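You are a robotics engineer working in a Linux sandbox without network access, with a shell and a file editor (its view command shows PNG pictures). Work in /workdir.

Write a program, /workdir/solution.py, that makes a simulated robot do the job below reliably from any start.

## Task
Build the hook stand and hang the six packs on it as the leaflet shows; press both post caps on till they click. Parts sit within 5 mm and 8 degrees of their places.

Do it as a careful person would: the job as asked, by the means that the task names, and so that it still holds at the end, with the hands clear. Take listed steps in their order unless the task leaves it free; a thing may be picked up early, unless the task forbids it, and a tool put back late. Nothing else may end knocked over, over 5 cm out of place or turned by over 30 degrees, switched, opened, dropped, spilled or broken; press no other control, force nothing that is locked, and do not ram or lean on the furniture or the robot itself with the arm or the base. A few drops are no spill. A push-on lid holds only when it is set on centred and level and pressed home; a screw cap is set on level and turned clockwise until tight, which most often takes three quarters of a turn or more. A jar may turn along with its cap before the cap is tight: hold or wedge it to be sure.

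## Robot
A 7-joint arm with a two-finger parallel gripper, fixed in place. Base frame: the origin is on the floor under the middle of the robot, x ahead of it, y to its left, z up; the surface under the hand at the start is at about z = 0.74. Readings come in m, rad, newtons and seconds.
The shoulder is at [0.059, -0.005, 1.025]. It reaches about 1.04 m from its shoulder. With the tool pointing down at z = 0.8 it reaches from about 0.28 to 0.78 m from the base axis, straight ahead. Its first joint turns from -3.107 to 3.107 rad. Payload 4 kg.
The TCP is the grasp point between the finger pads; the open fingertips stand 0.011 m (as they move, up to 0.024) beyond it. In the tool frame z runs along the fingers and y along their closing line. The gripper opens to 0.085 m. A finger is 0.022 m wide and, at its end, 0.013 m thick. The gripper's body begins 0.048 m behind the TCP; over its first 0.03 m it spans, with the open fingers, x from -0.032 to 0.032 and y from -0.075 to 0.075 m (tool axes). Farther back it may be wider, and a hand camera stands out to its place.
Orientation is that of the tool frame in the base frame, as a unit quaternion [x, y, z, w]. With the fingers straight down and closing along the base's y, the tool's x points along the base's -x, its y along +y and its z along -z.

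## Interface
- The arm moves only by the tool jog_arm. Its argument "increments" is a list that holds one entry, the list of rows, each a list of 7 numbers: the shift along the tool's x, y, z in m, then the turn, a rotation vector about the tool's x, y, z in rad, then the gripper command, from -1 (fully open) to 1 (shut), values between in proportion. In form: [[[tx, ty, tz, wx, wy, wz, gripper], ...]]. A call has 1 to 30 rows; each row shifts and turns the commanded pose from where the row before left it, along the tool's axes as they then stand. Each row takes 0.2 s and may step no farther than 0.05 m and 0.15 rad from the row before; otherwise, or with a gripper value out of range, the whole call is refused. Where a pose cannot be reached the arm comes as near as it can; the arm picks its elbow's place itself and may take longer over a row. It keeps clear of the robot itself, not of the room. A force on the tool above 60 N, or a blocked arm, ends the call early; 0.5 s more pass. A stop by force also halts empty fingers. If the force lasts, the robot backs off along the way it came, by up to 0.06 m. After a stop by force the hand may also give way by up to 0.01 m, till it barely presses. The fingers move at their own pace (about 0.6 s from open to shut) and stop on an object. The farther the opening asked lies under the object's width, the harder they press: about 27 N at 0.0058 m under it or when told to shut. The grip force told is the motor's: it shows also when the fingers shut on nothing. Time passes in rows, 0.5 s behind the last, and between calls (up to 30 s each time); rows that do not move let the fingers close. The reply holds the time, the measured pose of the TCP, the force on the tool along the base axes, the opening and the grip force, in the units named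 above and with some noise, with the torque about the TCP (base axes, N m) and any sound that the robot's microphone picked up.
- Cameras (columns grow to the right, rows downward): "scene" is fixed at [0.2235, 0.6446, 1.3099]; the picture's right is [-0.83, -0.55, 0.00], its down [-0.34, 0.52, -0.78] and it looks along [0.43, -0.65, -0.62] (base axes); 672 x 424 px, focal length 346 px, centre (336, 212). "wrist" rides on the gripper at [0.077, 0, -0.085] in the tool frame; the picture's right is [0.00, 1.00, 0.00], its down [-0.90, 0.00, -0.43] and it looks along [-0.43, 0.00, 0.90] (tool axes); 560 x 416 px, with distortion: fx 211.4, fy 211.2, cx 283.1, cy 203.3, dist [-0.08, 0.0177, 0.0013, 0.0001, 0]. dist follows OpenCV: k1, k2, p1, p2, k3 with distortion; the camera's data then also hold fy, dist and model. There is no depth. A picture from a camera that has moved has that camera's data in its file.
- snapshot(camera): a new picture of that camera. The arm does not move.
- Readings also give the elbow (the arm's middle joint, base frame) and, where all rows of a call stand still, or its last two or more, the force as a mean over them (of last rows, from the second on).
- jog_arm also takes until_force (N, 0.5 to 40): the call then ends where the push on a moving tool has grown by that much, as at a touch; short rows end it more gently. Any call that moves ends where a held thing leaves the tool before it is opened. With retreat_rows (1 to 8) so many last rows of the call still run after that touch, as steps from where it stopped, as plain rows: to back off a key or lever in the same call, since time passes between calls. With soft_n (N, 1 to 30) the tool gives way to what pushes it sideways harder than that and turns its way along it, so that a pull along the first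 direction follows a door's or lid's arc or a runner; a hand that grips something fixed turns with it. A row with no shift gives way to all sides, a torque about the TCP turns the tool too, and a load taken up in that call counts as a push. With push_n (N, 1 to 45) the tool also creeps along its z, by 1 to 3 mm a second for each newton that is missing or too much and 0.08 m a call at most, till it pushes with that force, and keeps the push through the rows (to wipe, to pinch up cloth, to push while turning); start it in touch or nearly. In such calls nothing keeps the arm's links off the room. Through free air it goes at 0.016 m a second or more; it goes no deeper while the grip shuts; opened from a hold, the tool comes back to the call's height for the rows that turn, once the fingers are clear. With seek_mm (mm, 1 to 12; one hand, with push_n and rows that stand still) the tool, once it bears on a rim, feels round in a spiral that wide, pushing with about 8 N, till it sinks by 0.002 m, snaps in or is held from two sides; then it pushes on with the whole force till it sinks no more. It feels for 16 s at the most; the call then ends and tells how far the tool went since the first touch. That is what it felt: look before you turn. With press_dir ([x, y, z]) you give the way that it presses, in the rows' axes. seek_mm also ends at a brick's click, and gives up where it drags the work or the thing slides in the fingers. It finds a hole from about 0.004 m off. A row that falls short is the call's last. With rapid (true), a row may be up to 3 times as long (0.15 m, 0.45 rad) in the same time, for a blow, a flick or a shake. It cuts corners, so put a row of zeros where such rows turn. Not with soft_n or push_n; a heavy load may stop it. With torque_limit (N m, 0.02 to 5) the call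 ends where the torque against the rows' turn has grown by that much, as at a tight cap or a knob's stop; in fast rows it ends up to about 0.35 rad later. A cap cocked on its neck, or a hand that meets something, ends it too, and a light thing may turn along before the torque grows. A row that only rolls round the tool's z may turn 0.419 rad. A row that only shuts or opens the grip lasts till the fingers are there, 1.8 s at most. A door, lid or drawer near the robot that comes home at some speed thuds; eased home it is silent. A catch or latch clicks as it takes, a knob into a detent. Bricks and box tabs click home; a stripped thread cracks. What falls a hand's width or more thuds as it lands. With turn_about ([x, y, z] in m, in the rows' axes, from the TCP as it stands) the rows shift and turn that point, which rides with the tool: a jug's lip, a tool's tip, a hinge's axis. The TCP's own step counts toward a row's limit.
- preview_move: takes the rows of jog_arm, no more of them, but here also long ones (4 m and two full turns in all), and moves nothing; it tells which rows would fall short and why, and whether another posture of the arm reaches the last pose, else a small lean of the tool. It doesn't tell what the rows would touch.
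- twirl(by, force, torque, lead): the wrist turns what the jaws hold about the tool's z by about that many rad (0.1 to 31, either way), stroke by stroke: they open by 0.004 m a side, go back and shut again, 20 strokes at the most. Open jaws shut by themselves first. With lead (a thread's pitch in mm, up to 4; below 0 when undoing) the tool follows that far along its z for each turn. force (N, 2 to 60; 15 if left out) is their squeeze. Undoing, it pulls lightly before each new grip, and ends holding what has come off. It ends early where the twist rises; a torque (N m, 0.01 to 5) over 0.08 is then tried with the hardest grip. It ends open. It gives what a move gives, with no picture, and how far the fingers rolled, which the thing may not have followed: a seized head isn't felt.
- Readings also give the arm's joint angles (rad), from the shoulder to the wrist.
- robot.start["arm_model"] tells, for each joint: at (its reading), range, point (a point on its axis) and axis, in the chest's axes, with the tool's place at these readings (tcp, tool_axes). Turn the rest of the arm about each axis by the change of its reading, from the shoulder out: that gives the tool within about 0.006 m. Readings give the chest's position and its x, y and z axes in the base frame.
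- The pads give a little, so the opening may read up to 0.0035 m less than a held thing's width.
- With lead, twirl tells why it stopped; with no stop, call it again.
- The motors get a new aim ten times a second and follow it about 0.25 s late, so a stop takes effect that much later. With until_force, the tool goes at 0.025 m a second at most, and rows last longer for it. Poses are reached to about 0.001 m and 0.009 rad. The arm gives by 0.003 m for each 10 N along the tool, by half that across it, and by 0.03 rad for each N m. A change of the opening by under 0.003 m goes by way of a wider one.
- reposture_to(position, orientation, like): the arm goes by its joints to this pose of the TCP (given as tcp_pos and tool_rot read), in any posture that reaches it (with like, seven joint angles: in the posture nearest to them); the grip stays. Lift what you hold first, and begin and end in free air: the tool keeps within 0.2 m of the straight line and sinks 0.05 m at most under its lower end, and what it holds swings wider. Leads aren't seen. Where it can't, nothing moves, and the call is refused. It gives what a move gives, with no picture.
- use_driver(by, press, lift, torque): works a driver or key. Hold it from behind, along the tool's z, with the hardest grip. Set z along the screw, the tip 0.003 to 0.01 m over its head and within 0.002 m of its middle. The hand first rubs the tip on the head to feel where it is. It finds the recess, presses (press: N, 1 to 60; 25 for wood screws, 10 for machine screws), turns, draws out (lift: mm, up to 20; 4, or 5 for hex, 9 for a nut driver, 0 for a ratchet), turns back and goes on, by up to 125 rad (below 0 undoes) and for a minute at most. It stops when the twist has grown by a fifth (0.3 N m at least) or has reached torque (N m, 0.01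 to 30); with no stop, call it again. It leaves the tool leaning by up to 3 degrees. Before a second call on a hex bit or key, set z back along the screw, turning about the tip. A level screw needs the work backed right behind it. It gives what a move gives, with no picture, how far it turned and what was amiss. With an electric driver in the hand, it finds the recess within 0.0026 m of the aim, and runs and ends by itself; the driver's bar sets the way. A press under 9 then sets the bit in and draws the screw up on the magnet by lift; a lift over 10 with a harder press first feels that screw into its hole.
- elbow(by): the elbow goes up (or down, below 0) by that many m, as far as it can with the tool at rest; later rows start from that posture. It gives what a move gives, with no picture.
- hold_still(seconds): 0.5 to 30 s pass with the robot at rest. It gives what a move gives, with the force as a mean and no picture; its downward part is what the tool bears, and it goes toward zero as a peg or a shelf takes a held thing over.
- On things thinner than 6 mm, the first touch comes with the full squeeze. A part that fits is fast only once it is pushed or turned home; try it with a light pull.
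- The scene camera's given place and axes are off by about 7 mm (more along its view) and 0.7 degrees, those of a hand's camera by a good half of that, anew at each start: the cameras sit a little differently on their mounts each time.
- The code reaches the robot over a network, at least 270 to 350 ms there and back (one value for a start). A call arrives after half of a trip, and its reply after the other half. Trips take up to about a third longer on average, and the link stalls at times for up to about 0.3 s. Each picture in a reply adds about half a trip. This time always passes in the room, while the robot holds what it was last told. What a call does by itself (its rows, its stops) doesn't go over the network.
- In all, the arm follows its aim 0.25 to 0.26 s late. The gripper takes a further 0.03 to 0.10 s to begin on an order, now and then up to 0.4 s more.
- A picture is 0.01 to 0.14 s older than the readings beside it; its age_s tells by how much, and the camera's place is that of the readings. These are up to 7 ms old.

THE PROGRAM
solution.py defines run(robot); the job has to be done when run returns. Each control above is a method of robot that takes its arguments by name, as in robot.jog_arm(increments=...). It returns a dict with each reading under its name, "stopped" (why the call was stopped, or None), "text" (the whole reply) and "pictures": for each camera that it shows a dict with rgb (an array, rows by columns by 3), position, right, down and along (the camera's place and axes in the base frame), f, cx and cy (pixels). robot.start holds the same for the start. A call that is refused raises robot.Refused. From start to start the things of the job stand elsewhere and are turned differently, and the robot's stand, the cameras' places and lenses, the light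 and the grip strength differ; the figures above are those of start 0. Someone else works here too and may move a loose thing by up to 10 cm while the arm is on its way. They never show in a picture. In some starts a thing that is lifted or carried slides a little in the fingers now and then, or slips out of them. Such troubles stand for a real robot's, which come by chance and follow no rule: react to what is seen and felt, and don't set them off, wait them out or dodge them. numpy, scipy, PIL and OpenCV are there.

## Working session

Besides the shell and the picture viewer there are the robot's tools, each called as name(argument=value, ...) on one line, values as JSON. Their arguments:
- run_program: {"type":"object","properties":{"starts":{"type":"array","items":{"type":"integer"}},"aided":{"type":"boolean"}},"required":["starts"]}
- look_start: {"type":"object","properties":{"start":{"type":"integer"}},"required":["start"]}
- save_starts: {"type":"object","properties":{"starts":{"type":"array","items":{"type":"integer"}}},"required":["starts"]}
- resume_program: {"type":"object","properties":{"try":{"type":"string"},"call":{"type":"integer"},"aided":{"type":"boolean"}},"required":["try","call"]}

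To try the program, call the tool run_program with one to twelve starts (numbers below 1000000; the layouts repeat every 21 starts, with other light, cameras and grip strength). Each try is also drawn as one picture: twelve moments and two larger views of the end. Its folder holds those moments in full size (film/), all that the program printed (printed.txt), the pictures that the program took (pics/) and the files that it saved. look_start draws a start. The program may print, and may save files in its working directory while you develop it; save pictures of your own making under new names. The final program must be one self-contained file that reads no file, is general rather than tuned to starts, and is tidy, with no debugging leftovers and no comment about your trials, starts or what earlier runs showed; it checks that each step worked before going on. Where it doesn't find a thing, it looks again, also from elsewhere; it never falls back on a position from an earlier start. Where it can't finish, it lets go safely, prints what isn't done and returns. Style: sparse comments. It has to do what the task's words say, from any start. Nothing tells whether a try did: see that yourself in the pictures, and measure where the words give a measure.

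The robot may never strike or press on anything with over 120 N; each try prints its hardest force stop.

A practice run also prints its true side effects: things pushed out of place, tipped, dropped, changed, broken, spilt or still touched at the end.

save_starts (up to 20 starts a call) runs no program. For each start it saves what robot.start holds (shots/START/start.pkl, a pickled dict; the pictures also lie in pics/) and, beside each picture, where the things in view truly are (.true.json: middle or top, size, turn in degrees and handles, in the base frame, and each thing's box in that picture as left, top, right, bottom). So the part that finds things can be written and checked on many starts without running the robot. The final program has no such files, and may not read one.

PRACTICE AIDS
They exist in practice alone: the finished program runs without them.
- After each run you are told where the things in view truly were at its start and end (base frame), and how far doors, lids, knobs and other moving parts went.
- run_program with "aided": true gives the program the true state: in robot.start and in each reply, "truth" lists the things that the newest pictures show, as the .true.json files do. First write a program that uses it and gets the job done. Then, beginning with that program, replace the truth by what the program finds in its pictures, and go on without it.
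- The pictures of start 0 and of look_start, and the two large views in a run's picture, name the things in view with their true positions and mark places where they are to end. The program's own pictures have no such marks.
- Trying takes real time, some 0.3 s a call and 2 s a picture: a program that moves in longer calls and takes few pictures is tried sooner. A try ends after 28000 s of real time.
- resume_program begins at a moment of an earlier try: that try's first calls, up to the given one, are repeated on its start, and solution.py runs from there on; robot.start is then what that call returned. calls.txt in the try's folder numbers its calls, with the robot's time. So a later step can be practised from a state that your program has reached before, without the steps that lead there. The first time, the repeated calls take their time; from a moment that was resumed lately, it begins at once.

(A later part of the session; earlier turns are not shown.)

```bash
cd /workdir; cat src/f_arm.py src/g_grips.py
```

```text
# ---------------------------------------------------------------- the arm

class Trouble(Exception):
    """A step did not go as planned."""


class NoWay(Trouble):
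    """The arm cannot get there from where it is."""


MAST = [(bulk(upright(-55, 165, (740, 1700), 78)), np.eye(4))]
COLUMN = MAST + [(bulk(upright(60, 0, (740, 1080), 55), box((-130, 140), 130, (680, 745))), np.eye(4))]
GIVE = 0.3 * MM
CLUTTER = [(bulk(box(3000, 3000, (-500, 112))), pose(Z * TABLE))]
WAYS = np.array([Z] + [turn(Z * k * 2 * np.pi / n) @ turn(Y * slant) @ Z
                       for slant, n in ((0.26, 4), (0.52, 8), (0.8, 8)) for k in range(n)])


class Arm:
    def __init__(self, robot, obstacles):
        self.robot, self.obstacles = robot, obstacles
        self.kin = Kinematics(robot.start)
        self.lens = Lens()
        self.command, self.load, self.clicked, self.bias = -1.0, None, False, np.zeros(3)
        self.note(robot.start)

    def note(self, reply, aim=None):
        """Takes in a reply. aim is the commanded pose, where that is known."""
        self.reply, self.stopped = reply, reply['stopped']
        self.T = pose(reply['tcp_pos'] + self.bias, Rotation.from_quat(reply['tool_rot']).as_matrix())
        self.q = np.array(reply['joint angles'])
        self.opening = reply['opening'] / MM
        self.force = np.array(reply['contact_force'])
        self.aim = shifted(self.T, -self.force * GIVE) if aim is None or self.stopped else aim
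        self.clicked = self.clicked or 'snap' in str(reply.get('heard'))
        if self.load and self.opening < 1:
            self.load = None
            raise Trouble('the part left the fingers')
        return reply

    def jog(self, rows, **options):
        aim = None if 'push_n' in options else functools.reduce(np.matmul, untwist(np.array(rows)), self.aim)
        try:
            self.note(self.robot.jog_arm(increments=[[[*map(float, row), self.command] for row in rows]], **options), aim)
        except self.robot.Refused as refusal:
            raise Trouble(f'a move was refused: {refusal}') from None

    def follow(self, poses, **options):
        """Runs through the poses, one a row; says whether it got to the end."""
        rows = [twist(inv(a) @ b) for a, b in zip([self.aim, *poses], poses)]
        for k in range(0, len(rows), 30):
            self.jog(rows[k:k + 30], **options)
            if self.stopped:
                return False
        return True

    def line(self, *goals, step=0.025, **options):
        poses = [self.aim]
        for goal in goals:
            far, angle = apart(poses[-1], goal)
            poses += list(between(poses[-1], goal, int(max(far / step, angle / 0.1)) + 1))
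        return self.follow(poses[1:], **options)

    def settle(self, goal, points=((0, 0, 0),), within=0.7 * MM):
        """Trims the pose till the given points of the tool are where the goal puts them."""
        for _ in range(2):
            if np.linalg.norm(apply(self.T, points) - apply(goal, points), axis=1).max() < within:
                break
            self.jog([0.7 * twist(inv(self.T) @ goal), np.zeros(6)])

    def ease(self):
        """Gives way to what pushes on the tool."""
        if np.linalg.norm(self.force) > 3:
            self.line(self.T)

    def fingers(self, opening):
        self.command = float(np.clip(1 - opening / 42.5, -1, 1))
        self.jog(np.zeros((1, 6)))

    def pause(self):
        self.note(self.robot.hold_still(seconds=0.5), self.aim)

    def look(self):
        self.pause()
        pic = Picture(self.robot.snapshot(camera='wrist')['pictures']['wrist'], self.lens, self.opening)
        error = pic.tool[:3, 3] - self.T[:3, 3]
        self.bias, self.T, self.aim = self.bias + error, shifted(self.T, error), shifted(self.aim, error)
        return pic

    def body_gap(self, T, things, enough, opening=None):
        least = gap(hand_cloud(self.opening if opening is None else opening), T, things, enough)
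        if self.load:
            least = np.minimum(least, gap(shape_cloud(self.load[0]), T @ self.load[1], things, enough))
        return least

    def room(self, q, enough=20 * MM):
        """The least gap between the room and the arm, the hand and its load, for each set of angles."""
        things = self.obstacles()
        T, joints, _ = self.kin.forward(q)
        return np.minimum(arm_gap(joints, things + MAST), self.body_gap(T, things + COLUMN, enough))

    def sweep(self, a, b):
        return a + np.linspace(0, 1, int(np.abs(b - a) @ [45, 45, 25, 35, 15, 20, 8]) + 3)[:, None] * (b - a)

    def free(self, a, b, margin):
        """Whether the straight join keeps its distance from all that is known and, but for its ends, stays high."""
        q = self.sweep(a, b)
        T = self.kin.forward(q)[0]
        ends = [(k, np.linalg.norm(T[:, :3, 3] - T[k, :3, 3], axis=1), np.linalg.norm(T[:, :2, 3] - T[k, :2, 3], axis=1))
                for k in (0, -1)]
        over = self.body_gap(T, CLUTTER, 1 * MM)
        if (over < np.minimum.reduce([0 * over] + [over[k] - 10 * MM + 1.0 * aside for k, _, aside in ends])).any():
            return False
        least = self.room(q, margin)
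        need = np.minimum.reduce([np.full(len(q), margin)] + [least[k] - 1 * MM + 0.25 * far for k, far, _ in ends])
        return bool((least >= need - 1e-9).all())

    def route(self, goal):
        """A chain of postures to goal whose straight joins are free, or None."""
        nodes = [self.q, goal]
        for q in (self.q, goal):
            T = self.kin.forward(q[None])[0][0]
            inward = -unit(T[:3, 3] * [1, 1, 0]) * max(np.hypot(*T[:2, 3]) - 0.42, 0)
            lifts = np.array([shifted(T, Z * up + inward * share) for up, share in
                              ((0.05, 0), (0.12, 0), (0.08, 0.3), (0.16, 0.5), (0.22, 0.9))]
                             + [T @ at(z=-50), shifted(T @ at(z=-70), Z * 0.07)])
            near, reached = self.kin.solve(lifts, np.tile(q, (len(lifts), 1)), 10, relax=False)
            nodes += list(near[reached & (np.abs(near - q).max(1) < 1.3)])
            nodes.append(np.array([heading(T[:3, 3]), 0.1, 0, 1.55, 0, 1.15, q[6]]))
        fit_for_use = self.room(np.array(nodes)) > 5 * MM
        nodes = np.array([q for k, q in enumerate(nodes) if k < 2 or fit_for_use[k]])
        length = np.abs(nodes[:, None] - nodes) @ [1, 1, 0.5, 1, 0.3, 0.4, 0.1] + 0.7
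        for margin in (25 * MM, 10 * MM, 4 * MM):
            cost, checked = length.copy(), set()
            while True:
                far, before = csgraph.dijkstra(cost, indices=1, return_predecessors=True)
                if not np.isfinite(far[0]):
                    break
                chain = [0]
                while chain[-1] != 1:
                    chain.append(before[chain[-1]])
                for a, b in zip(chain, chain[1:]):
                    if (a, b) not in checked and not self.free(nodes[a], nodes[b], margin):
                        cost[a, b] = cost[b, a] = np.inf
                        break
                    checked.add((a, b))
                else:
                    return nodes[chain[1:]]
        return None

    def swing(self, goal, depth=0):
        """Goes by the joints, in as many stretches as the controller needs to take it straight."""
        T = self.kin.forward(self.sweep(self.q, goal))[0]
        p, middle = T[:, :3, 3], (self.q + goal) / 2
        chord = unit(p[-1] - p[0])
        off = np.linalg.norm(p - p[0] - np.outer(np.clip((p - p[0]) @ chord, 0, np.linalg.norm(p[-1] - p[0])), chord), axis=1)
        if depth > 2 or off.max() < 0.15 and p[:, 2].min() > p[[0, -1], 2].min() - 0.035:
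            try:
                self.note(self.robot.reposture_to(position=(p[-1] - self.bias).tolist(), like=goal.tolist(),
                                                  orientation=Rotation.from_matrix(T[-1, :3, :3]).as_quat().tolist()), T[-1])
            except self.robot.Refused:
                if depth > 1:
                    raise NoWay('the arm found no way') from None
            else:
                if self.stopped:
                    raise Trouble('the arm was stopped on its way')
                return
        self.swing(middle, depth + 1)
        self.swing(goal, depth + 1)

    def travel(self, goal):
        chain = self.route(goal)
        if chain is None:
            raise NoWay('no free way for the arm')
        for q in chain:
            self.swing(q)

    def approach(self, T, q):
        """Travels to the pose T, in a posture like q."""
        near, reached = self.kin.solve(T[None], q[None], 10, relax=False)
        if not reached[0]:
            raise Trouble('a pose is out of reach')
        self.travel(near[0])

    def choose(self, poses, costs, margin=15 * MM):
        """The cheapest of the poses that is reached with room to spare, and its angles."""
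        q, cost = self.kin.postures(poses, self.q)
        cost = cost + np.asarray(costs)[:, None]
        order = [k for k in np.argsort(cost, axis=None) if np.isfinite(cost.flat[k])]
        for s in range(0, len(order), 12):
            some = q.reshape(-1, 7)[order[s:s + 12]]
            good = np.nonzero(self.room(some, margin) >= margin)[0]
            if len(good):
                return order[s + good[0]] // q.shape[1], some[good[0]]
        return None, None

    def view(self, target, distance, wish=Z, slant=0.0, roll=None, besides=(), hiders=(), length=0 * X):
        """Takes a picture of target from about that far and from the way wished, unlike the pictures besides.

        Gives None where the camera cannot get there.
        """
        if not self.load and self.opening < 80 and self.body_gap(self.T[None], self.obstacles(), 10 * MM, 85)[0] > 8 * MM:
            self.fingers(85)
        inward = heading(-target)
        poses, costs = [], []
        for way in WAYS @ turn(Z * inward).T:
            cost = 2.5 * abs(np.arccos(min(way @ unit(wish), 1)) - slant) + 4 * abs(way[:2] @ length[:2])
            cost += sum(4 * np.exp(-(np.linalg.norm(way - unit(pic.T[:3, 3] - target)) / 0.5) ** 2) for pic in besides)
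            around = target + 0.012 * np.array([X, -X, Y, -Y, Z])
            cost += sum(3 * shape.blocks(apply(inv(T), target + way * distance), apply(inv(T), around)).mean() for shape, T in hiders)
            for spin, scale in itertools.product(np.arange(-3, 5) * np.pi / 4, (1, 1.25, 1.6)):
                yaw = (inward if roll is None else roll) + spin
                poses.append(pose(target + way * distance * scale, axes_from(-way, np.array([-np.sin(yaw), np.cos(yaw), 0]))))
                costs.append(cost + (0.2 if roll is None else 1.0) * abs(spin) + 3 * (scale - 1))
        poses = np.array(poses) @ rot(X, -0.1) @ inv(MOUNT)
        costs = np.array(costs) + 60 * np.maximum(-self.body_gap(poses, CLUTTER, 1 * MM), 0)
        for _ in range(4):
            k, q = self.choose(poses, costs, 22 * MM)
            if k is None:
                break
            try:
                self.travel(q)
                return self.look()
            except NoWay:
                costs[np.linalg.norm(poses[:, :3, 3] - poses[k, :3, 3], axis=1) < 0.06] += 10
        note('no view', target)  #dbg
        return None


# ---------------------------------------------------------------- grips

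class Grips:
    """The ways to hold a shape, as tool poses in its frame.

    A family gives the points to hold, the closing line, the width there, the turns in degrees about that line,
    how far the fingertips go past the point, and a cost.
    """

    def __init__(self, shape, *families):
        rows = []
        for points, closing, width, angles, depths, cost in families:
            down = Y if closing[2] else -Z
            for (k, point), angle, (j, depth), side in itertools.product(enumerate(points), angles, enumerate(depths), (1, -1)):
                z, y = turn(closing * angle * DEG) @ down, closing * side
                T = pose((point + z * (depth - finger_tip(width))) * MM, np.c_[np.cross(y, z), y, z])
                way_in = np.array([T @ at(z=-back) for back in (0, 15, 35)])
                if gap(hand_cloud(width + 8), way_in, [(shape, np.eye(4))]).min() > 2 * MM and (
                        gap(hand_cloud(width + 1), T[None], [(shape, np.eye(4))])[0] > 0.2 * MM):
                    rows.append((T, width, cost + 0.25 * (k + j) + 0.6 * abs(angle) * DEG))
        self.T, self.width, self.cost = map(np.array, zip(*rows))


def both_ways(*angles):
    return sorted({s * a for a in angles for s in (1, -1)})


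PACK_GRIPS = Grips(PACK, ([(0, 0, 56), (0, 0, 44), (0, 0, 33)], X, 50, (0, 10, 20, 25, 30, 35, 40, 50, 60, 75, 90, 110, 180), (14, 8, 3), 0),
                   ([(0, -4, 48), (0, -4, 33)], X, 50, (30, 40, 50, 60, 120, 130, 140, 150), (4,), 0.7),
                   ([(0, 0, 20), (0, 0, 10)], X, 50, (45, 60, 75, 90, 110, 130), (8, 3), 1),
                   ([(0, 0, 52), (0, 0, 38)], Y, 20, (0, 10, 20, 30, 45, 60, 90, 120), (14, 6), 0.8))
GRIPS = {
    'post': Grips(POST, ([(0, 0, 138), (0, 0, 115)], X, 16, (0, 15, 30, 45, 60, 75, 90), (12, 6), 0)),
    'bar': Grips(BAR, ([(0, 0, 14), (40, 0, 14)], Y, 6, both_ways(0, 15, 30, 45), (9, 4), 0),
                 ([(0, 0, 12)], Z, 24, (0, 20, 160, 180), (7,), 3)),
    'cap': Grips(CAP, ([(0, 0, 11)], X, 22, (0, 15, 30, 45, 55, 90, 125, 135), (7, 4, 1), 0)),
    'hook': Grips(HOOK, ([(0, 0, 22), (0, 0, 25)], Y, 12.8, both_ways(0, 15, 30, 45), (7, 3), 0),
                  *[([(s * 4, 0, z)], Y, 12.8, s * np.array(angles), (7, 3), 0.3) for s in (-1, 1)
                    for z, angles in ((16, (30, 40, 50)), (21, (45, 60, 75)), (25, (75, 90, 105, 120)))],
                  ([(0, 0, 20.5)], Z, 41, (60, 75, 90, 105, 120, -60, -75, -90, -105, -120), (5,), 3),
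                  ([(0, 0, 30)], X, 19, both_ways(0, 15, 30, 45), (10, 2, -2), 1.2)),
    'sign': Grips(SIGN, ([(0, 0, 80), (30, 0, 80)], Y, 4, both_ways(0, 15, 30, 45), (12,), 0),
                  ([(21.5, 0, 72)], Z, 50, (0, 180), (5,), 3)),
    'blue': PACK_GRIPS, 'orange': PACK_GRIPS, 'green': PACK_GRIPS}
BACK = 60


def hold_costs(arm, paths, grips, widths, things):
    """For each path of a part and each grip, the cost of holding it along the path and the angles at its end.

    The open hand must also get away backwards from the end. The cost is inf where this cannot be done.
    """
    tools = (paths[:, None] @ grips[None, :, None]).reshape(-1, paths.shape[1], 4, 4)
    width, end = np.tile(widths, len(paths)), tools[:, -1]
    least = np.where((end[:, 2, 2] < 0.05) & (np.linalg.norm(end[:, :3, 3] - arm.kin.hand * end[:, :3, 2] - arm.kin.shoulder, axis=1)
                                               < arm.kin.upper + arm.kin.fore), 12 * MM, -1)
    checks = [(end, 8, 0), (end, 0, 0), (end @ at(z=-20), 8, 0), (end @ at(z=-40), 10, 2 * MM), (end @ at(z=-BACK), 12, 5 * MM)]
    for poses, wider, spare in checks + [(tools[:, k], 0, 0) for k in range(paths.shape[1] - 1)]:
        for w in np.unique(width[least > 1.5 * MM]):
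            some = np.nonzero((least > 1.5 * MM) & (width == w))[0]
            least[some] = np.minimum(least[some], gap(hand_cloud(w + wider), poses[some], things + COLUMN, 12 * MM + spare) - spare)
    cost, angles = np.full(len(end), np.inf), np.zeros((len(end), 7))
    some = np.nonzero(least > 1.5 * MM)[0]
    if len(some):
        q, strain = arm.kin.postures(end[some], arm.q, 2)
        i, k = np.nonzero(np.isfinite(strain))
        if len(i):
            for poses in (end @ at(z=-BACK), tools[:, 0]):
                near, reached = arm.kin.solve(poses[some[i]], q[i, k], 5, relax=False)
                strain[i, k] += np.where(reached & (np.abs(near - q[i, k]).max(1) < 0.8), 0.5 * arm.kin.strain(near), np.inf)
            strain[i, k] += np.where(arm_gap(arm.kin.forward(q[i, k])[1], things + MAST) > 5 * MM, 0, np.inf)
        lean = np.arccos(np.clip(-end[some, 2, 2], -1, 1))
        cost[some] = 0.6 * strain.min(1) + 0.8 * lean ** 2 + 2 * np.exp(-(least[some] - 1.5 * MM) / (2 * MM))
        angles[some] = q[np.arange(len(some)), strain.argmin(1)]
    return cost.reshape(len(paths), -1), angles.reshape(len(paths), -1, 7)
```

```bash
cd /workdir; cat src/h_job.py; cat tmp/harness.py
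```

```text
# ---------------------------------------------------------------- what is where

COUNTS = {'sign': 1, 'blue': 2, 'green': 2, 'orange': 2, 'cap': 2, 'bar': 1, 'hook': 3}
SURE = 0.3


class Part:
    """A part of the kit. A lost one is sought round the point last; its old pose is still kept clear of."""

    def __init__(self, kind, T=None, mark=1.0, last=None):
        self.kind, self.T, self.mark, self.last = kind, T, mark, last
        self.slot, self.pics, self.failed = None, [], []

    @property
    def lost(self):
        return self.last is not None

    @property
    def centre(self):
        return self.last if self.lost else apply(self.T, self.kind.body.centre)


def levelled(kind, T):
    """T without the lean that a part standing on a flat face cannot have."""
    if kind.name == 'hook' or T[2, 2] < np.cos((12 if kind.name in ('cap', 'sign') else 4) * DEG):
        return T
    middle = pose(kind.body.centre)
    return pose((T @ middle)[:3, 3], axes_from(Z, T[:3, 0])) @ inv(middle)


class Scene:
    """What is where, and the looking that it takes to know."""

    def __init__(self, robot):
        self.arm = Arm(robot, self.obstacles)
        self.fixed, self.parts, self.held = [(bulk(box(3000, 3000, (-100, 300))), pose(Z * TABLE))], [], None
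        self.stand = self.tray = self.board = self.leaflet = self.bench = None

    def things(self, *but):
        return [(part.kind.body, part.T) for part in self.parts if part.T is not None and part not in (self.held, *but)]

    def obstacles(self, *but):
        return self.fixed + ([] if self.stand is None else [(BASE, self.stand)]) + self.things(*but)

    def loose(self, *but):
        return [part for part in self.parts if not part.slot and part not in (self.held, *but)]

    def judge(self, kind, pics, *but):
        """A judge that is not misled by known things which hide the kind or look like it."""
        others = self.things(*but, *[part for part in self.parts if part.lost])
        others += {'hook': [(RACK, self.tray), (LEAFLET, self.leaflet)], 'post': [(RACK, self.tray), (LEAFLET, self.leaflet)],
                   'bar': [(BASE, self.stand), (LEAFLET, self.leaflet)], 'sign': [(STRIP, self.stand)]}.get(kind.name, [])
        if self.arm.load:
            others += [(self.arm.load[0], pic.tool @ self.arm.load[1]) for pic in pics]
        return Judge(kind, pics, others, [(TRAY_FACE, self.tray), (BOARD_FACE, self.board), (BASE, self.stand)])

    def views(self, *wishes):
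        pics = [self.arm.view(target, distance, **options) for target, distance, options in wishes]
        return [pic for pic in pics if pic]

    def close_ups(self, point, count, distance, slant, besides=(), **options):
        pics = []
        for _ in range(count):
            pics += self.views((point, distance, dict(slant=slant, besides=[*besides, *pics], **options)))
        return pics

    def portraits(self, part, count=2, slant=0.5, besides=()):
        """Close-ups of a part, from across its length and past what stands about."""
        kind = part.kind
        return self.close_ups(apply(part.T, kind.body.centre), count, 0.13 + 0.7 * kind.body.radius, slant, besides,
                              hiders=self.obstacles(part), length=part.T[:3, :3] @ kind.length)

    def search(self, kind, pics, area, count=1):
        """Parts of the kind that are not known yet, as (pose, mark); none that would be inside a fixture."""
        found = self.judge(kind, pics).search(area, count + (5 if kind.name == 'hook' else 3), count)
        return [(T, mark) for T, mark in found if self.bench.holds(T[:3, 3])
                and gap(shape_cloud(kind.body), T[None], self.fixed[2:])[0] > -12 * MM]

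    def find_base(self, pics):
        area = Area(np.eye(4), (-0.1, 0.85), (-0.75, 0.8), 5 * MM)
        for bearing, radius in ((12, 0.45), (55, 0.45), (-35, 0.45), (30, 0.6), (-10, 0.6), (75, 0.4)):
            pics += self.views((apply(rot(Z, bearing * DEG), [radius, 0, TABLE]), 0.5, {}))
            balance(self.arm.lens, pics, area.points(2), 0.6)
            for T, mark in Judge(KINDS['base'], pics, []).search(area, 7)[:1]:
                note('base', mark)  #dbg
                if mark > 0.35:
                    return T
        raise Trouble('the base is nowhere to be seen')

    def find_fixtures(self, pics):
        """The tray lies left of the base, the board right of it and the leaflet behind."""
        def facing_out(T, out):
            return T if T[:3, 0] @ out > 0 else T @ HALF_TURN[0]

        base, others = self.stand[:3, 3], [(BASE, self.stand)]
        radial = pose(base) @ rot(Z, heading(base))
        found = Judge(KINDS['tray'], pics, others).search(Area(radial, (-0.25, 0.35), (0.15, 0.45), 8 * MM), 2)
        if not found or found[0][1] < SURE:
            return False
        self.tray = facing_out(found[0][0], base)
        found = Judge(KINDS['board'], pics, others).search(Area(self.tray, (-0.15, 0.15), (-0.75, -0.45), 8 * MM), 2)
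        if not found or found[0][1] < SURE:
            return False
        self.board = facing_out(found[0][0], self.tray[:3, 0])
        judge, near = Judge(KINDS['leaflet'], pics, []), facing(pics, apply(self.tray @ at(210, -300), PANEL.centre), 6)
        if not near:
            return False
        grid = np.array([self.tray @ at(x, y) @ rot(Z, a) for x in range(140, 300, 12) for y in range(-440, -170, 12) for a in (-0.1, 0, 0.1)])
        self.leaflet, mark = judge.trim(judge.polish(grid[judge.cover(grid, near).argmax()], near, 0.4), near)
        note('fixtures', found[0][1], mark)  #dbg
        return mark > SURE

    def set_fixtures(self):
        self.bench = Area(self.tray, (-0.27, 0.4), (-0.8, 0.3))
        self.fixed = [(GROUND, pose(Z * TABLE)), (BOARD, self.board), (LEAFLET, self.leaflet)] + [
            (shape, self.tray) for shape in (TRAY, RACK, SHELVES, NEXT_BENCH)]

    def survey(self):
        arm, pics = self.arm, []
        arm.line(lifted(arm.T, max(1100 - arm.T[2, 3] / MM, 1)))
        self.stand = self.find_base(pics)
        base = self.stand[:3, 3]
        for spread, out, far in ((30, 0.1, 0.5), (42, 0.0, 0.52), (20, 0.15, 0.46)):
            pics += self.views(*[(apply(rot(Z, k * spread * DEG), base + unit(base * [1, 1, 0]) * out * (k == 0)), far, {})
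                                 for k in (1, 0, -1)])
            balance(arm.lens, pics, Area(pose(base) @ rot(Z, heading(base)), (-0.12, 0.15), (-0.35, 0.35)).points(3))
            if self.find_fixtures(pics):
                break
        else:
            raise Trouble('the tray, the board and the leaflet are not all to be seen')
        self.set_fixtures()
        self.fixed += CLUTTER + [(bulk(box(180, (-100, 40), (0, 210))), self.board)]
        places = [(-170, -600), (90, -580), (-190, -380), (-190, -150), (-190, 90), (60, 130), (190, 60), (110, -90)]
        pics += self.views(*[(apply(self.tray @ at(*place), 0 * X), 0.33, {}) for place in places])
        out = heading(self.tray[:3, 0])
        pics += self.views(*[(base + self.tray[:3, 1] * aside, far, dict(roll=out + roll, wish=Z + self.tray[:3, :2] @ lean))
                             for aside, far, roll, lean in ((0.05, 0.24, np.pi / 2, (0, 0)), (0, 0.3, np.pi, (0, 0)),
                                                            (0, 0.3, 0.0, (-0.5, 0)), (-0.04, 0.24, -np.pi / 2, (0, 0.3)))])
        balance(arm.lens, pics, Area(self.tray, (-0.2, 0.18), (-0.76, -0.12)).points(3))
        self.stand, self.tray, self.board = calibrate(
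            arm.lens, [(KINDS[name].edges, T) for name, T in (('base', self.stand), ('tray', self.tray), ('board', self.board))], pics)
        self.leaflet = Judge(KINDS['leaflet'], pics, []).trim(self.leaflet, facing(pics, apply(self.leaflet, PANEL.centre), 6))[0]
        self.set_fixtures()
        self.parts = [Part(KINDS['post'], self.board @ T) for T in HOLDERS]
        for name, count in COUNTS.items():
            found = self.search(KINDS[name], pics, self.bench, count)
            parts = [Part(KINDS[name], T, mark) for T, mark in found[:count] if mark > 0.15]
            self.parts += parts + [Part(KINDS[name], last=base) for _ in range(count - len(parts))]
            note(name, *[mark for _, mark in found])  #dbg
        for part in self.parts:
            if part.lost or part.mark < 0.42:
                self.locate(part)
        note('survey', dump=self)  #dbg

    def inspect(self, part):
        """Looks closely at a loose part; says whether it is about where it was."""
        kind, point = part.kind, apply(part.T, part.kind.body.centre)
        pics = self.portraits(part)
        judge = self.judge(kind, pics, part)
        found = [judge.trim(part.T, pics)]
        if kind.name != 'post' or found[0][1] < SURE:
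            found.append(judge.near(point))
        T, mark = max(found, key=lambda f: f[1])
        note('inspect', kind.name, *[f[1] for f in found], part=(part, T))  #dbg
        if mark > SURE:
            part.T, part.mark, part.pics, part.last = levelled(kind, T), mark, pics, None
        return mark > SURE

    def locate(self, part):
        """Makes sure where a loose part is: at its place, else round that, else anywhere on the bench."""
        if not part.lost and self.inspect(part):
            return
        part.last, old, pics = part.centre, part.T, []
        places = [apply(self.tray @ at(x, y), 0 * X) for x in (-170, 20, 200) for y in range(150, -760, -220)]
        for place in [part.last] * 2 + sorted(places, key=lambda p: np.linalg.norm(p - part.last)):
            place = place * [1, 1, 0] + Z * TABLE
            pics = pics[-4:] + self.close_ups(place, 2, 0.3, 0.3, pics[-2:], hiders=self.obstacles(part))
            for T, mark in self.search(part.kind, pics, Area(pose(place), (-0.22, 0.22), (-0.22, 0.22)))[:3]:
                note('candidate', part.kind.name, mark, T[:3, 3])  #dbg
                if mark > 0.2:
                    part.T = T
                    if self.inspect(part):
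                        return
                    part.T = old
        raise Trouble(f'a {part.kind.name} part is nowhere to be seen')

    def check_neighbours(self, part):
        """Looks in a part's close-ups whether the loose parts beside it still lie as they did."""
        for other in self.loose(part):
            if other.lost or np.linalg.norm(other.centre - part.centre) > 0.07 + other.kind.body.radius:
                continue
            T, mark = self.judge(other.kind, part.pics, other).trim(other.T, part.pics)
            note('neighbour', other.kind.name, mark, other.kind.off(T, other.T)[0] * 1000, part=(other, T))  #dbg
            if mark < SURE or other.kind.off(T, other.T)[0] > 3 * MM:
                self.locate(other)

    def check_stand(self, pics):
        """Says whether the stand is where it was; if not, it is found anew, with all that is on it."""
        def shift(T):
            return np.linalg.norm(apply(T, STRIP.corners) - apply(self.stand, STRIP.corners), axis=1).max()

        kind = KINDS['base']
        T, share = self.judge(kind, pics).fit(self.stand, pics)
        note('stand', share, shift(T) * 1000, twist(inv(self.stand) @ T) * 1000)  #dbg
        if share > 0.75 and shift(T) < 1.5 * MM:
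            return True
        pics = self.close_ups(self.stand[:3, 3], 2, 0.42, 0.3)
        judge = self.judge(kind, pics, *[part for part in self.parts if part.slot])
        found = [judge.trim(self.stand, pics)] + judge.search(Area(self.stand, (-0.2, 0.2), (-0.2, 0.2), 5 * MM), 4)
        T, mark = max(found, key=lambda f: f[1])
        if mark < SURE:
            raise Trouble('the stand is nowhere to be seen')
        self.move_stand(T)
        pics += self.close_ups(self.stand[:3, 3], 2, 0.28, 0.3)
        judge = self.judge(kind, pics)
        T, share = max((judge.fit(T @ at(x), pics, 10) for x in (0, -15, 15)), key=lambda f: f[1])
        note('stand anew', mark, share, twist(inv(self.stand) @ T) * 1000)  #dbg
        self.move_stand(T)
        return False

    def move_stand(self, T):
        for part in self.parts:
            if part.slot:
                part.T = T @ inv(self.stand) @ part.T
        self.stand = T


import pickle, time, traceback
_LOG, _CALLS, _EVENTS, _run = None, [], [], run
NAME={'base':'hook stand base','post':'stand post','bar':'notched bar','cap':'post cap','hook':'display hook','sign':'header sign','blue':'rim block pack','orange':'drain powder pack','green':'camphor tablet pack'}
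def _fmt(v):
    if isinstance(v,np.ndarray): return '['+' '.join(f'{x:.1f}' if np.abs(v).max()>1.5 else f'{x:.3f}' for x in v.ravel())+']'
    if isinstance(v,(float,np.floating)): return f'{v:.2f}'
    return str(v).replace('\n',' | ')
def note(*a,part=None,dump=None):
    extra=''; last=_CALLS[-1][2] if _CALLS else {}
    if part is not None and last.get('truth') is not None:
        c=apply(part[1],part[0].kind.body.centre); ts=[t for t in last['truth'] if t['name']==NAME[part[0].kind.name]]
        if ts:
            t=min(ts,key=lambda t:np.linalg.norm(c-t['centre'])); e=(c-t['centre'])*1000
            extra=f" <err {e[0]:.1f},{e[1]:.1f},{e[2]:.1f} t{np.arccos(np.clip(part[1][2,2],-1,1))/DEG:.0f}/{t['tilt']:.0f}>"
    j=_JOB[0] if _JOB else None
    if j is not None:
        _EVENTS.append(dict(what=a[0],call=len(_CALLS),fix=j.arm.lens.fix,gain=j.arm.lens.gain,stand=j.stand,tray=j.tray,board=j.board,leaflet=j.leaflet,
            parts=[(p.kind.name,p.T,j.slots.index(p.slot) if p.slot else None,p is j.held,p.last) for p in j.parts],load=j.arm.load and j.arm.load[1],T=j.arm.T.copy(),q=j.arm.q,
            part=part and (part[0].kind.name,part[1],j.parts.index(part[0]) if part[0] in j.parts else None)))
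    if _LOG: print(len(_CALLS),f"{_now():.0f}s",f'c{time.process_time():.0f}',f'w{(time.time()-_T0)/60:.0f}',*map(_fmt,a),extra,file=_LOG,flush=True)
_JOB=[]; _T0=time.time(); _LIMIT=62
_init=Job.__init__
def _init2(self,robot): _init(self,robot); _JOB[:]=[self]
Job.__init__=_init2
class _Rec:
    def __init__(s,r): s.r,s.start,s.Refused=r,r.start,r.Refused
    def __getattr__(s,name):
        def call(**k):
            if time.time()-_T0>_LIMIT*60: raise RuntimeError('wall clock')
            try: out=getattr(s.r,name)(**k)
            except s.Refused as e:
                _CALLS.append((name,k,dict(refused=str(e),time_s=_CALLS[-1][2].get('time_s',0) if _CALLS else 0))); raise
            keep=dict(out); keep['pictures']={c:{**p,'rgb':cv2.imencode('.png',np.ascontiguousarray(p['rgb']))[1]} for c,p in (out.get('pictures') or {}).items()}
            _CALLS.append((name,k,keep))
            if out.get('heard') and 'snap' not in str(out['heard']) or out.get('stopped') and 'as much as was asked' not in out['stopped']: note('!!',name,out.get('heard'),out.get('stopped'))
            return out
        return call
def run(robot):
    global _LOG
    _LOG=open('log.txt','w')
    try: _run(_Rec(robot))
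    except Exception: traceback.print_exc(file=_LOG); print(traceback.format_exc()[-200:])
    finally:
        note('end'); _LOG.flush()
        pickle.dump(dict(start=dict(robot.start),calls=_CALLS,events=_EVENTS),open('rec.pkl','wb'))
def _now(): return max([c[2].get('time_s',0) for c in _CALLS[-3:]]+[0])
```

```bash
cd /workdir; sed -n 1,270p src/i_work.py
```

```text
# ---------------------------------------------------------------- handling parts

STEADY = {'hook': [rot(X, 0.07)] + tilted(Y, 90, -90), 'cap': tilted(X, 0, 90), 'post': tilted(X, 0, 90),
          'bar': tilted(X, 0, 90), 'sign': tilted(X, 0, 90)}
SITE = bulk(box(140, (28, 52), (0, 212)), box(105, (-62, 45), (78, 200)))
PACK_RESTS = tilted(X, 0, 90) + tilted(Y, 90)


def varied(grips, cost, count):
    """The cheapest few grips that differ in the way that the hand points."""
    chosen = []
    for g in np.argsort(cost)[:np.isfinite(cost).sum()]:
        if all(np.abs(grips.T[g, :3, :3] - grips.T[k, :3, :3]).max() > 0.2 for k in chosen):
            chosen.append(g)
    return np.array(chosen[:count], int)


def grounded(kind, T):
    """T with the part's middle over the origin and its lowest point at that level."""
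    T = pose(R=T[:3, :3]) @ pose(-kind.body.centre)
    return shifted(T, -Z * apply(T, kind.body.corners)[:, 2].min())


def barred(kind, T):
    """For each grip inf if the bench is in its way when the part rests as at T, else 0."""
    grips, poses = GRIPS[kind.name], grounded(kind, T) @ kind.some_twins
    room = [gap(hand_cloud(w), poses @ G, [(GROUND, np.eye(4))], 2 * MM).max() for G, w in zip(grips.T, grips.width)]
    return np.where(np.array(room) > 1.5 * MM, 0, np.inf)


def cheapest(cost, stances, q):
    best = cost.argmin(0), np.arange(cost.shape[1])
    return cost[best], stances[best], q[best]


def upward(T):
    return np.stack([lifted(T, 45), T], -3)


class Handling(Scene):
    """Picking up, carrying and setting down. A path is a list of poses that lead a part to where it rests."""

    def grip_costs(self, kind, path, things):
        """For each grip its least cost on the path, with the tool's pose in the part's frame and the angles for that."""
        grips, twins = GRIPS[kind.name], kind.twins[:, None]
        cost, q = hold_costs(self.arm, path @ twins, grips.T, grips.width, things)
        return cheapest(cost, twins @ grips.T, q)

    def skew_costs(self, part, things):
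        """Like grip_costs, for a hand that is turned or leant off the part's faces: shutting it then turns the part."""
        grips, twins = GRIPS[part.kind.name], part.kind.some_twins[:, None]
        tools = part.T @ twins @ grips.T
        pads = tools[..., :3, 3] + tools[..., :3, 2] * (finger_tip(grips.width)[:, None] - 6) * MM
        skews = tilted(Z, -30, -15, 15, 30) + tilted(unit(np.cross(part.centre, Z)), 10, 20)
        tools = np.concatenate([pose(pads) @ skew @ pose(-pads) @ tools for skew in skews])
        cost, q = hold_costs(self.arm, upward(np.eye(4))[None], tools.reshape(-1, 4, 4), np.tile(grips.width + 16, len(tools)),
                             things + [(part.kind.body, part.T)])
        return cheapest(cost.reshape(len(tools), -1) + 3, inv(part.T) @ tools, q.reshape(len(tools), -1, 7))

    def free_spots(self, part, count, shun):
        """Places on the bench with room round them, the handiest first."""
        grid = np.array([(x, y, 0) for x in range(-160, 330, 20) for y in range(-740, 250, 20)]) * MM
        things = self.obstacles(part)[1:] + [(bulk(box(150, (-110, 75), 50)), self.stand)]
        spots, costs = [], []
        for floor in (0, 8 * MM):
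            points = apply(self.tray, grid) + Z * floor
            room = np.min([shape.depth(apply(inv(T), points + Z * 2 * MM)).min(1) for shape, T in things
                           if not floor or shape not in (TRAY, BOARD)], 0)
            if floor:
                room = np.minimum(room, np.minimum(np.minimum(grid[:, 0] + 0.04, 0.125 - grid[:, 0]), 0.115 - np.abs(grid[:, 1])))
            for p, r in zip(points[room > 0.03], room[room > 0.03]):
                if shun is None or np.linalg.norm(p - shun) > 0.17:
                    spots.append(p)
                    costs.append(((np.hypot(*p[:2]) - 0.5) / 0.15) ** 2 - 40 * min(r, 0.085) + np.linalg.norm(p - part.centre))
        chosen = []
        for k in np.argsort(costs):
            if all(np.linalg.norm(spots[k] - p) > 0.07 for p in chosen):
                chosen.append(spots[k])
        return chosen[:count]

    def stopovers(self, part, shun=None):
        """For each way of resting, the poses in which the part can be set down, each with its twins."""
        kind = part.kind
        for spots, rest in itertools.product(np.array_split(self.free_spots(part, 16, shun), 4), STEADY.get(kind.name, PACK_RESTS)):
            T = grounded(kind, rest)
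            yaws = np.arange(0, 360 if rest[2, 2] < 0.5 else 360 / len(kind.twins), 30) * DEG
            poses = (pose(np.reshape(spots, (-1, 1, 3))) @ rot(Z, yaws) @ T).reshape(-1, 4, 4)
            clear = gap(shape_cloud(kind.body), lifted(poses, 7), self.obstacles(part), 10 * MM) > 4 * MM
            poses = poses[clear & (apply(inv(self.tray) @ poses, kind.body.corners)[:, :, 0].min(1, initial=1) > -0.195)]
            if len(poses):
                yield poses[:, None] @ kind.some_twins

    def stop_costs(self, stops, grips, widths, things):
        """The cost of each grip at each twin of each stopover."""
        cost = hold_costs(self.arm, upward(stops.reshape(-1, 4, 4)), grips, widths, things)[0]
        lying = np.arccos(np.clip(stops[..., 2, 2], -1, 1))
        return cost.reshape(*stops.shape[:2], len(grips)) + 0.6 * lying[..., None]

    def pick_costs(self, part, path):
        grips, things = GRIPS[part.kind.name], self.obstacles(part)
        cost, stance, q = self.grip_costs(part.kind, path, things)
        if cost.min() > 4 and not part.slot:
            cost, stance, q = cheapest(*map(np.array, zip((cost, stance, q), self.skew_costs(part, things))))
        for g in part.failed:
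            cost = cost + 2 * (np.abs(grips.T[:, :3, :3] - grips.T[g, :3, :3]).max((1, 2)) < 0.3)
        return cost + grips.cost, stance, q

    def plan(self, part, path, place_cost, shun=None):
        """The cheapest way to take the part along path: its cost, what pick needs, and a stopover or None.

        place_cost is what each grip costs where the part is to go.
        """
        grips, things = GRIPS[part.kind.name], self.obstacles(part) + [(SITE, self.stand)]
        pick, stance, q = self.pick_costs(part, path)
        g = (pick + place_cost).argmin()
        cost, stop = pick[g] + place_cost[g] if shun is None else np.inf, None
        indirect = np.minimum(place_cost, 8 + barred(part.kind, np.eye(4))) if cost > 7 else None
        for tried, stops in enumerate(self.stopovers(part, shun) if cost > 7 else ()):
            if cost < (9 if tried < 3 else 20) and tried:
                break
            onward = (place_cost if stops[0, 0, 2, 2] > 0.5 else indirect) + grips.cost
            unusable = barred(part.kind, stops[0, 0])
            down, up = varied(grips, pick + unusable, 6), varied(grips, onward + unusable, 10)
            if not len(down):
                continue
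            first = self.stop_costs(stops, grips.T[down], grips.width[down], things) + pick[down]
            total, able = np.full(len(stops), 30.0), np.isfinite(first).any((1, 2))
            if len(up) and able.any():
                second = self.stop_costs(stops[able], grips.T[up], grips.width[up], things) + onward[up]
                total[able] = np.minimum(second.min((1, 2)), 30)
            total += 2 + first.min((1, 2))
            k = total.argmin()
            if total[k] < cost:
                twin, j = divmod(first[k].argmin(), len(down))
                cost, g, stop = total[k], down[j], stops[k, twin]
        return cost, (g, stance[g], q[g]), stop

    def pick(self, part, path, g, stance, q):
        """Takes hold of the part with grip g, the tool at stance in the part's frame, and runs the path backwards."""
        arm, kind = self.arm, part.kind
        grip, width = GRIPS[kind.name].T[g], GRIPS[kind.name].width[g]
        way = np.array([part.T @ stance @ at(z=-back) for back in (0, 15, 30, BACK)])
        wide = max(width + np.array((22, 16, 12, 8, 28)), key=lambda w: gap(hand_cloud(w), way, self.obstacles()[1:], 3 * MM).min())
        arm.fingers(wide)
        arm.approach(way[-1], q)
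        pic = arm.look()
        judge = self.judge(kind, part.pics + [pic], part)
        T = judge.trim(part.T, judge.pics)[0]
        here, mark = judge.fit(T, [pic])
        note('pick', kind.name, g, mark, np.array(kind.off(here, T)) * 1000, twist(inv(part.T) @ T) * 1000, part=(part, T))  #dbg
        if mark < 0.3 or kind.off(here, T)[0] > 5 * MM:
            raise Trouble('the part has moved')
        T = levelled(kind, kind.aligned(T, part.T))
        path, part.T, goal = T @ inv(part.T) @ path, T, T @ stance
        arm.line(goal @ at(z=15 - BACK))
        arm.line(goal, until_force=5, step=0.01)
        blocked = arm.stopped and apart(goal, arm.T)[0] > 3 * MM
        if not arm.stopped:
            arm.settle(goal)
        if not blocked:
            arm.fingers(0)
        note('grip', blocked, width, arm.opening, arm.reply['finger_force'], arm.force, twist(inv(goal) @ arm.T) * 1000)  #dbg
        if blocked or not max(width - 4.5, 1) < arm.opening < width + 2.5:
            part.failed.append(g)
            arm.fingers(wide)
            arm.line(goal @ at(z=-BACK))
            raise Trouble('the fingers did not get hold of the part')
        self.held, arm.load = part, (kind.body, inv(grip @ untwist(twist(inv(goal) @ arm.T) * [1, 0, 1, 0, 1, 0])))
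        self.vacate(part)
        if not arm.line(*(path[-2::-1] @ inv(T) @ arm.T), until_force=15, step=0.01):
            note('stuck', arm.stopped, arm.force)  #dbg
            arm.pause()
            part.failed.append(g)
            arm.line(goal, until_force=5, step=0.01)
            self.release()
            raise Trouble('the part is caught')

    @staticmethod
    def vacate(part):
        if part.slot:
            part.slot.part, part.slot.done = None, False
        part.slot = None

    def bring(self, path, twins):
        """Carries the held part to the start of the path; gives the twin of it that is to be run."""
        arm = self.arm
        paths, grip = path @ np.array(twins)[:, None], inv(arm.load[1])
        cost, q = hold_costs(arm, paths, grip[None], [round(arm.opening)], self.obstacles())
        k = cost[:, 0].argmin()
        if not np.isfinite(cost[k, 0]):
            raise Trouble('the part cannot be put there as it is held')
        arm.approach(paths[k, 0] @ grip, q[k, 0])
        return twins[k]

    def check_hold(self, pic):
        """Sees whether the part has slid in the fingers."""
        kind, T = self.held.kind, pic.tool @ self.arm.load[1]
        tight = fit(kind.edges, T, [pic], (0.7, 0.2, 0.7, 0.3, 1, 0.3), pic.tool)
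        wide = fit(kind.edges, T, [pic], (5, 0.3, 5, 0.5, 8, 0.5), pic.tool, reach=24)
        note('in hand', *[v for f in (tight, wide) for v in (f[1], twist(inv(pic.tool) @ f[0] @ inv(self.arm.load[1])) * 1000)], part=(self.held, tight[0]))  #dbg
        T = max((tight[1] + 0.08, 1, tight[0]), (wide[1], 0, wide[0]))[2]
        self.arm.load = (kind.body, inv(pic.tool) @ T)

    def release(self):
        arm, part = self.arm, self.held
        arm.ease()
        part.T, part.pics = arm.T @ arm.load[1], []
        arm.load = self.held = None
        arm.fingers(arm.opening + 9)
        arm.line(arm.T @ at(z=-25), until_force=8, step=0.01)
        arm.line(arm.T @ at(z=25 - BACK))

    def set_down(self, T):
        arm = self.arm
        self.bring(upward(T), [np.eye(4)])
        self.check_hold(arm.look())
        tool = T @ inv(arm.load[1])
        if arm.line(lifted(tool, 12), until_force=4):
            arm.line(lifted(tool, -10), until_force=2, step=0.002)
        note('set down', arm.stopped, twist(inv(T) @ arm.T @ arm.load[1]) * 1000)  #dbg
        self.release()

    def set_aside(self):
        """Sets the held part down at the best free place, or failing that where the hand is."""
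        arm, part = self.arm, self.held
        part.T = arm.T @ arm.load[1]
        for stops in self.stopovers(part):
            cost = self.stop_costs(stops, inv(arm.load[1])[None], [round(arm.opening)], self.obstacles())
            if np.isfinite(cost.min()):
                return self.set_down(stops.reshape(-1, 4, 4)[cost.argmin()])
        for spot in self.free_spots(part, 3, None):
            low = apply(part.T, part.kind.body.corners)[:, 2].min()
            over = shifted(arm.T, (spot - part.centre) * [1, 1, 0] + Z * (spot[2] + 0.06 - low))
            k, q = arm.choose(over[None], [0])
            if k is not None:
                arm.travel(q)
                break
        arm.line(lifted(arm.T, -350), until_force=2, step=0.005)
        self.release()

    def empty_hand(self):
        """After trouble: leaves the hand empty, and knows a fallen part to be lost."""
        arm = self.arm
        for _ in range(3):
            try:
                arm.pause()
                if arm.load:
                    self.set_aside()
                break
            except Trouble as trouble:
                note('TROUBLE in set_aside', trouble)  #dbg
                continue
        if self.held and not arm.load:
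            self.held.T, self.held.last, self.held = None, arm.T[:3, 3], None

    def make_room(self, blockers, point):
        """Moves one of the loose parts away from the point, the nearest that can be gripped."""
        for part in sorted(blockers, key=lambda p: np.linalg.norm(p.centre - point)):
            self.locate(part)
            cost, hold, stop = self.plan(part, upward(part.T), np.zeros(len(GRIPS[part.kind.name].T)), point)
            note('make room', part.kind.name, cost)  #dbg
            if np.isfinite(cost):
                self.pick(part, upward(part.T), *hold)
                return self.set_down(stop)
        raise Trouble('there is no room for the hand')


# ---------------------------------------------------------------- the job
```

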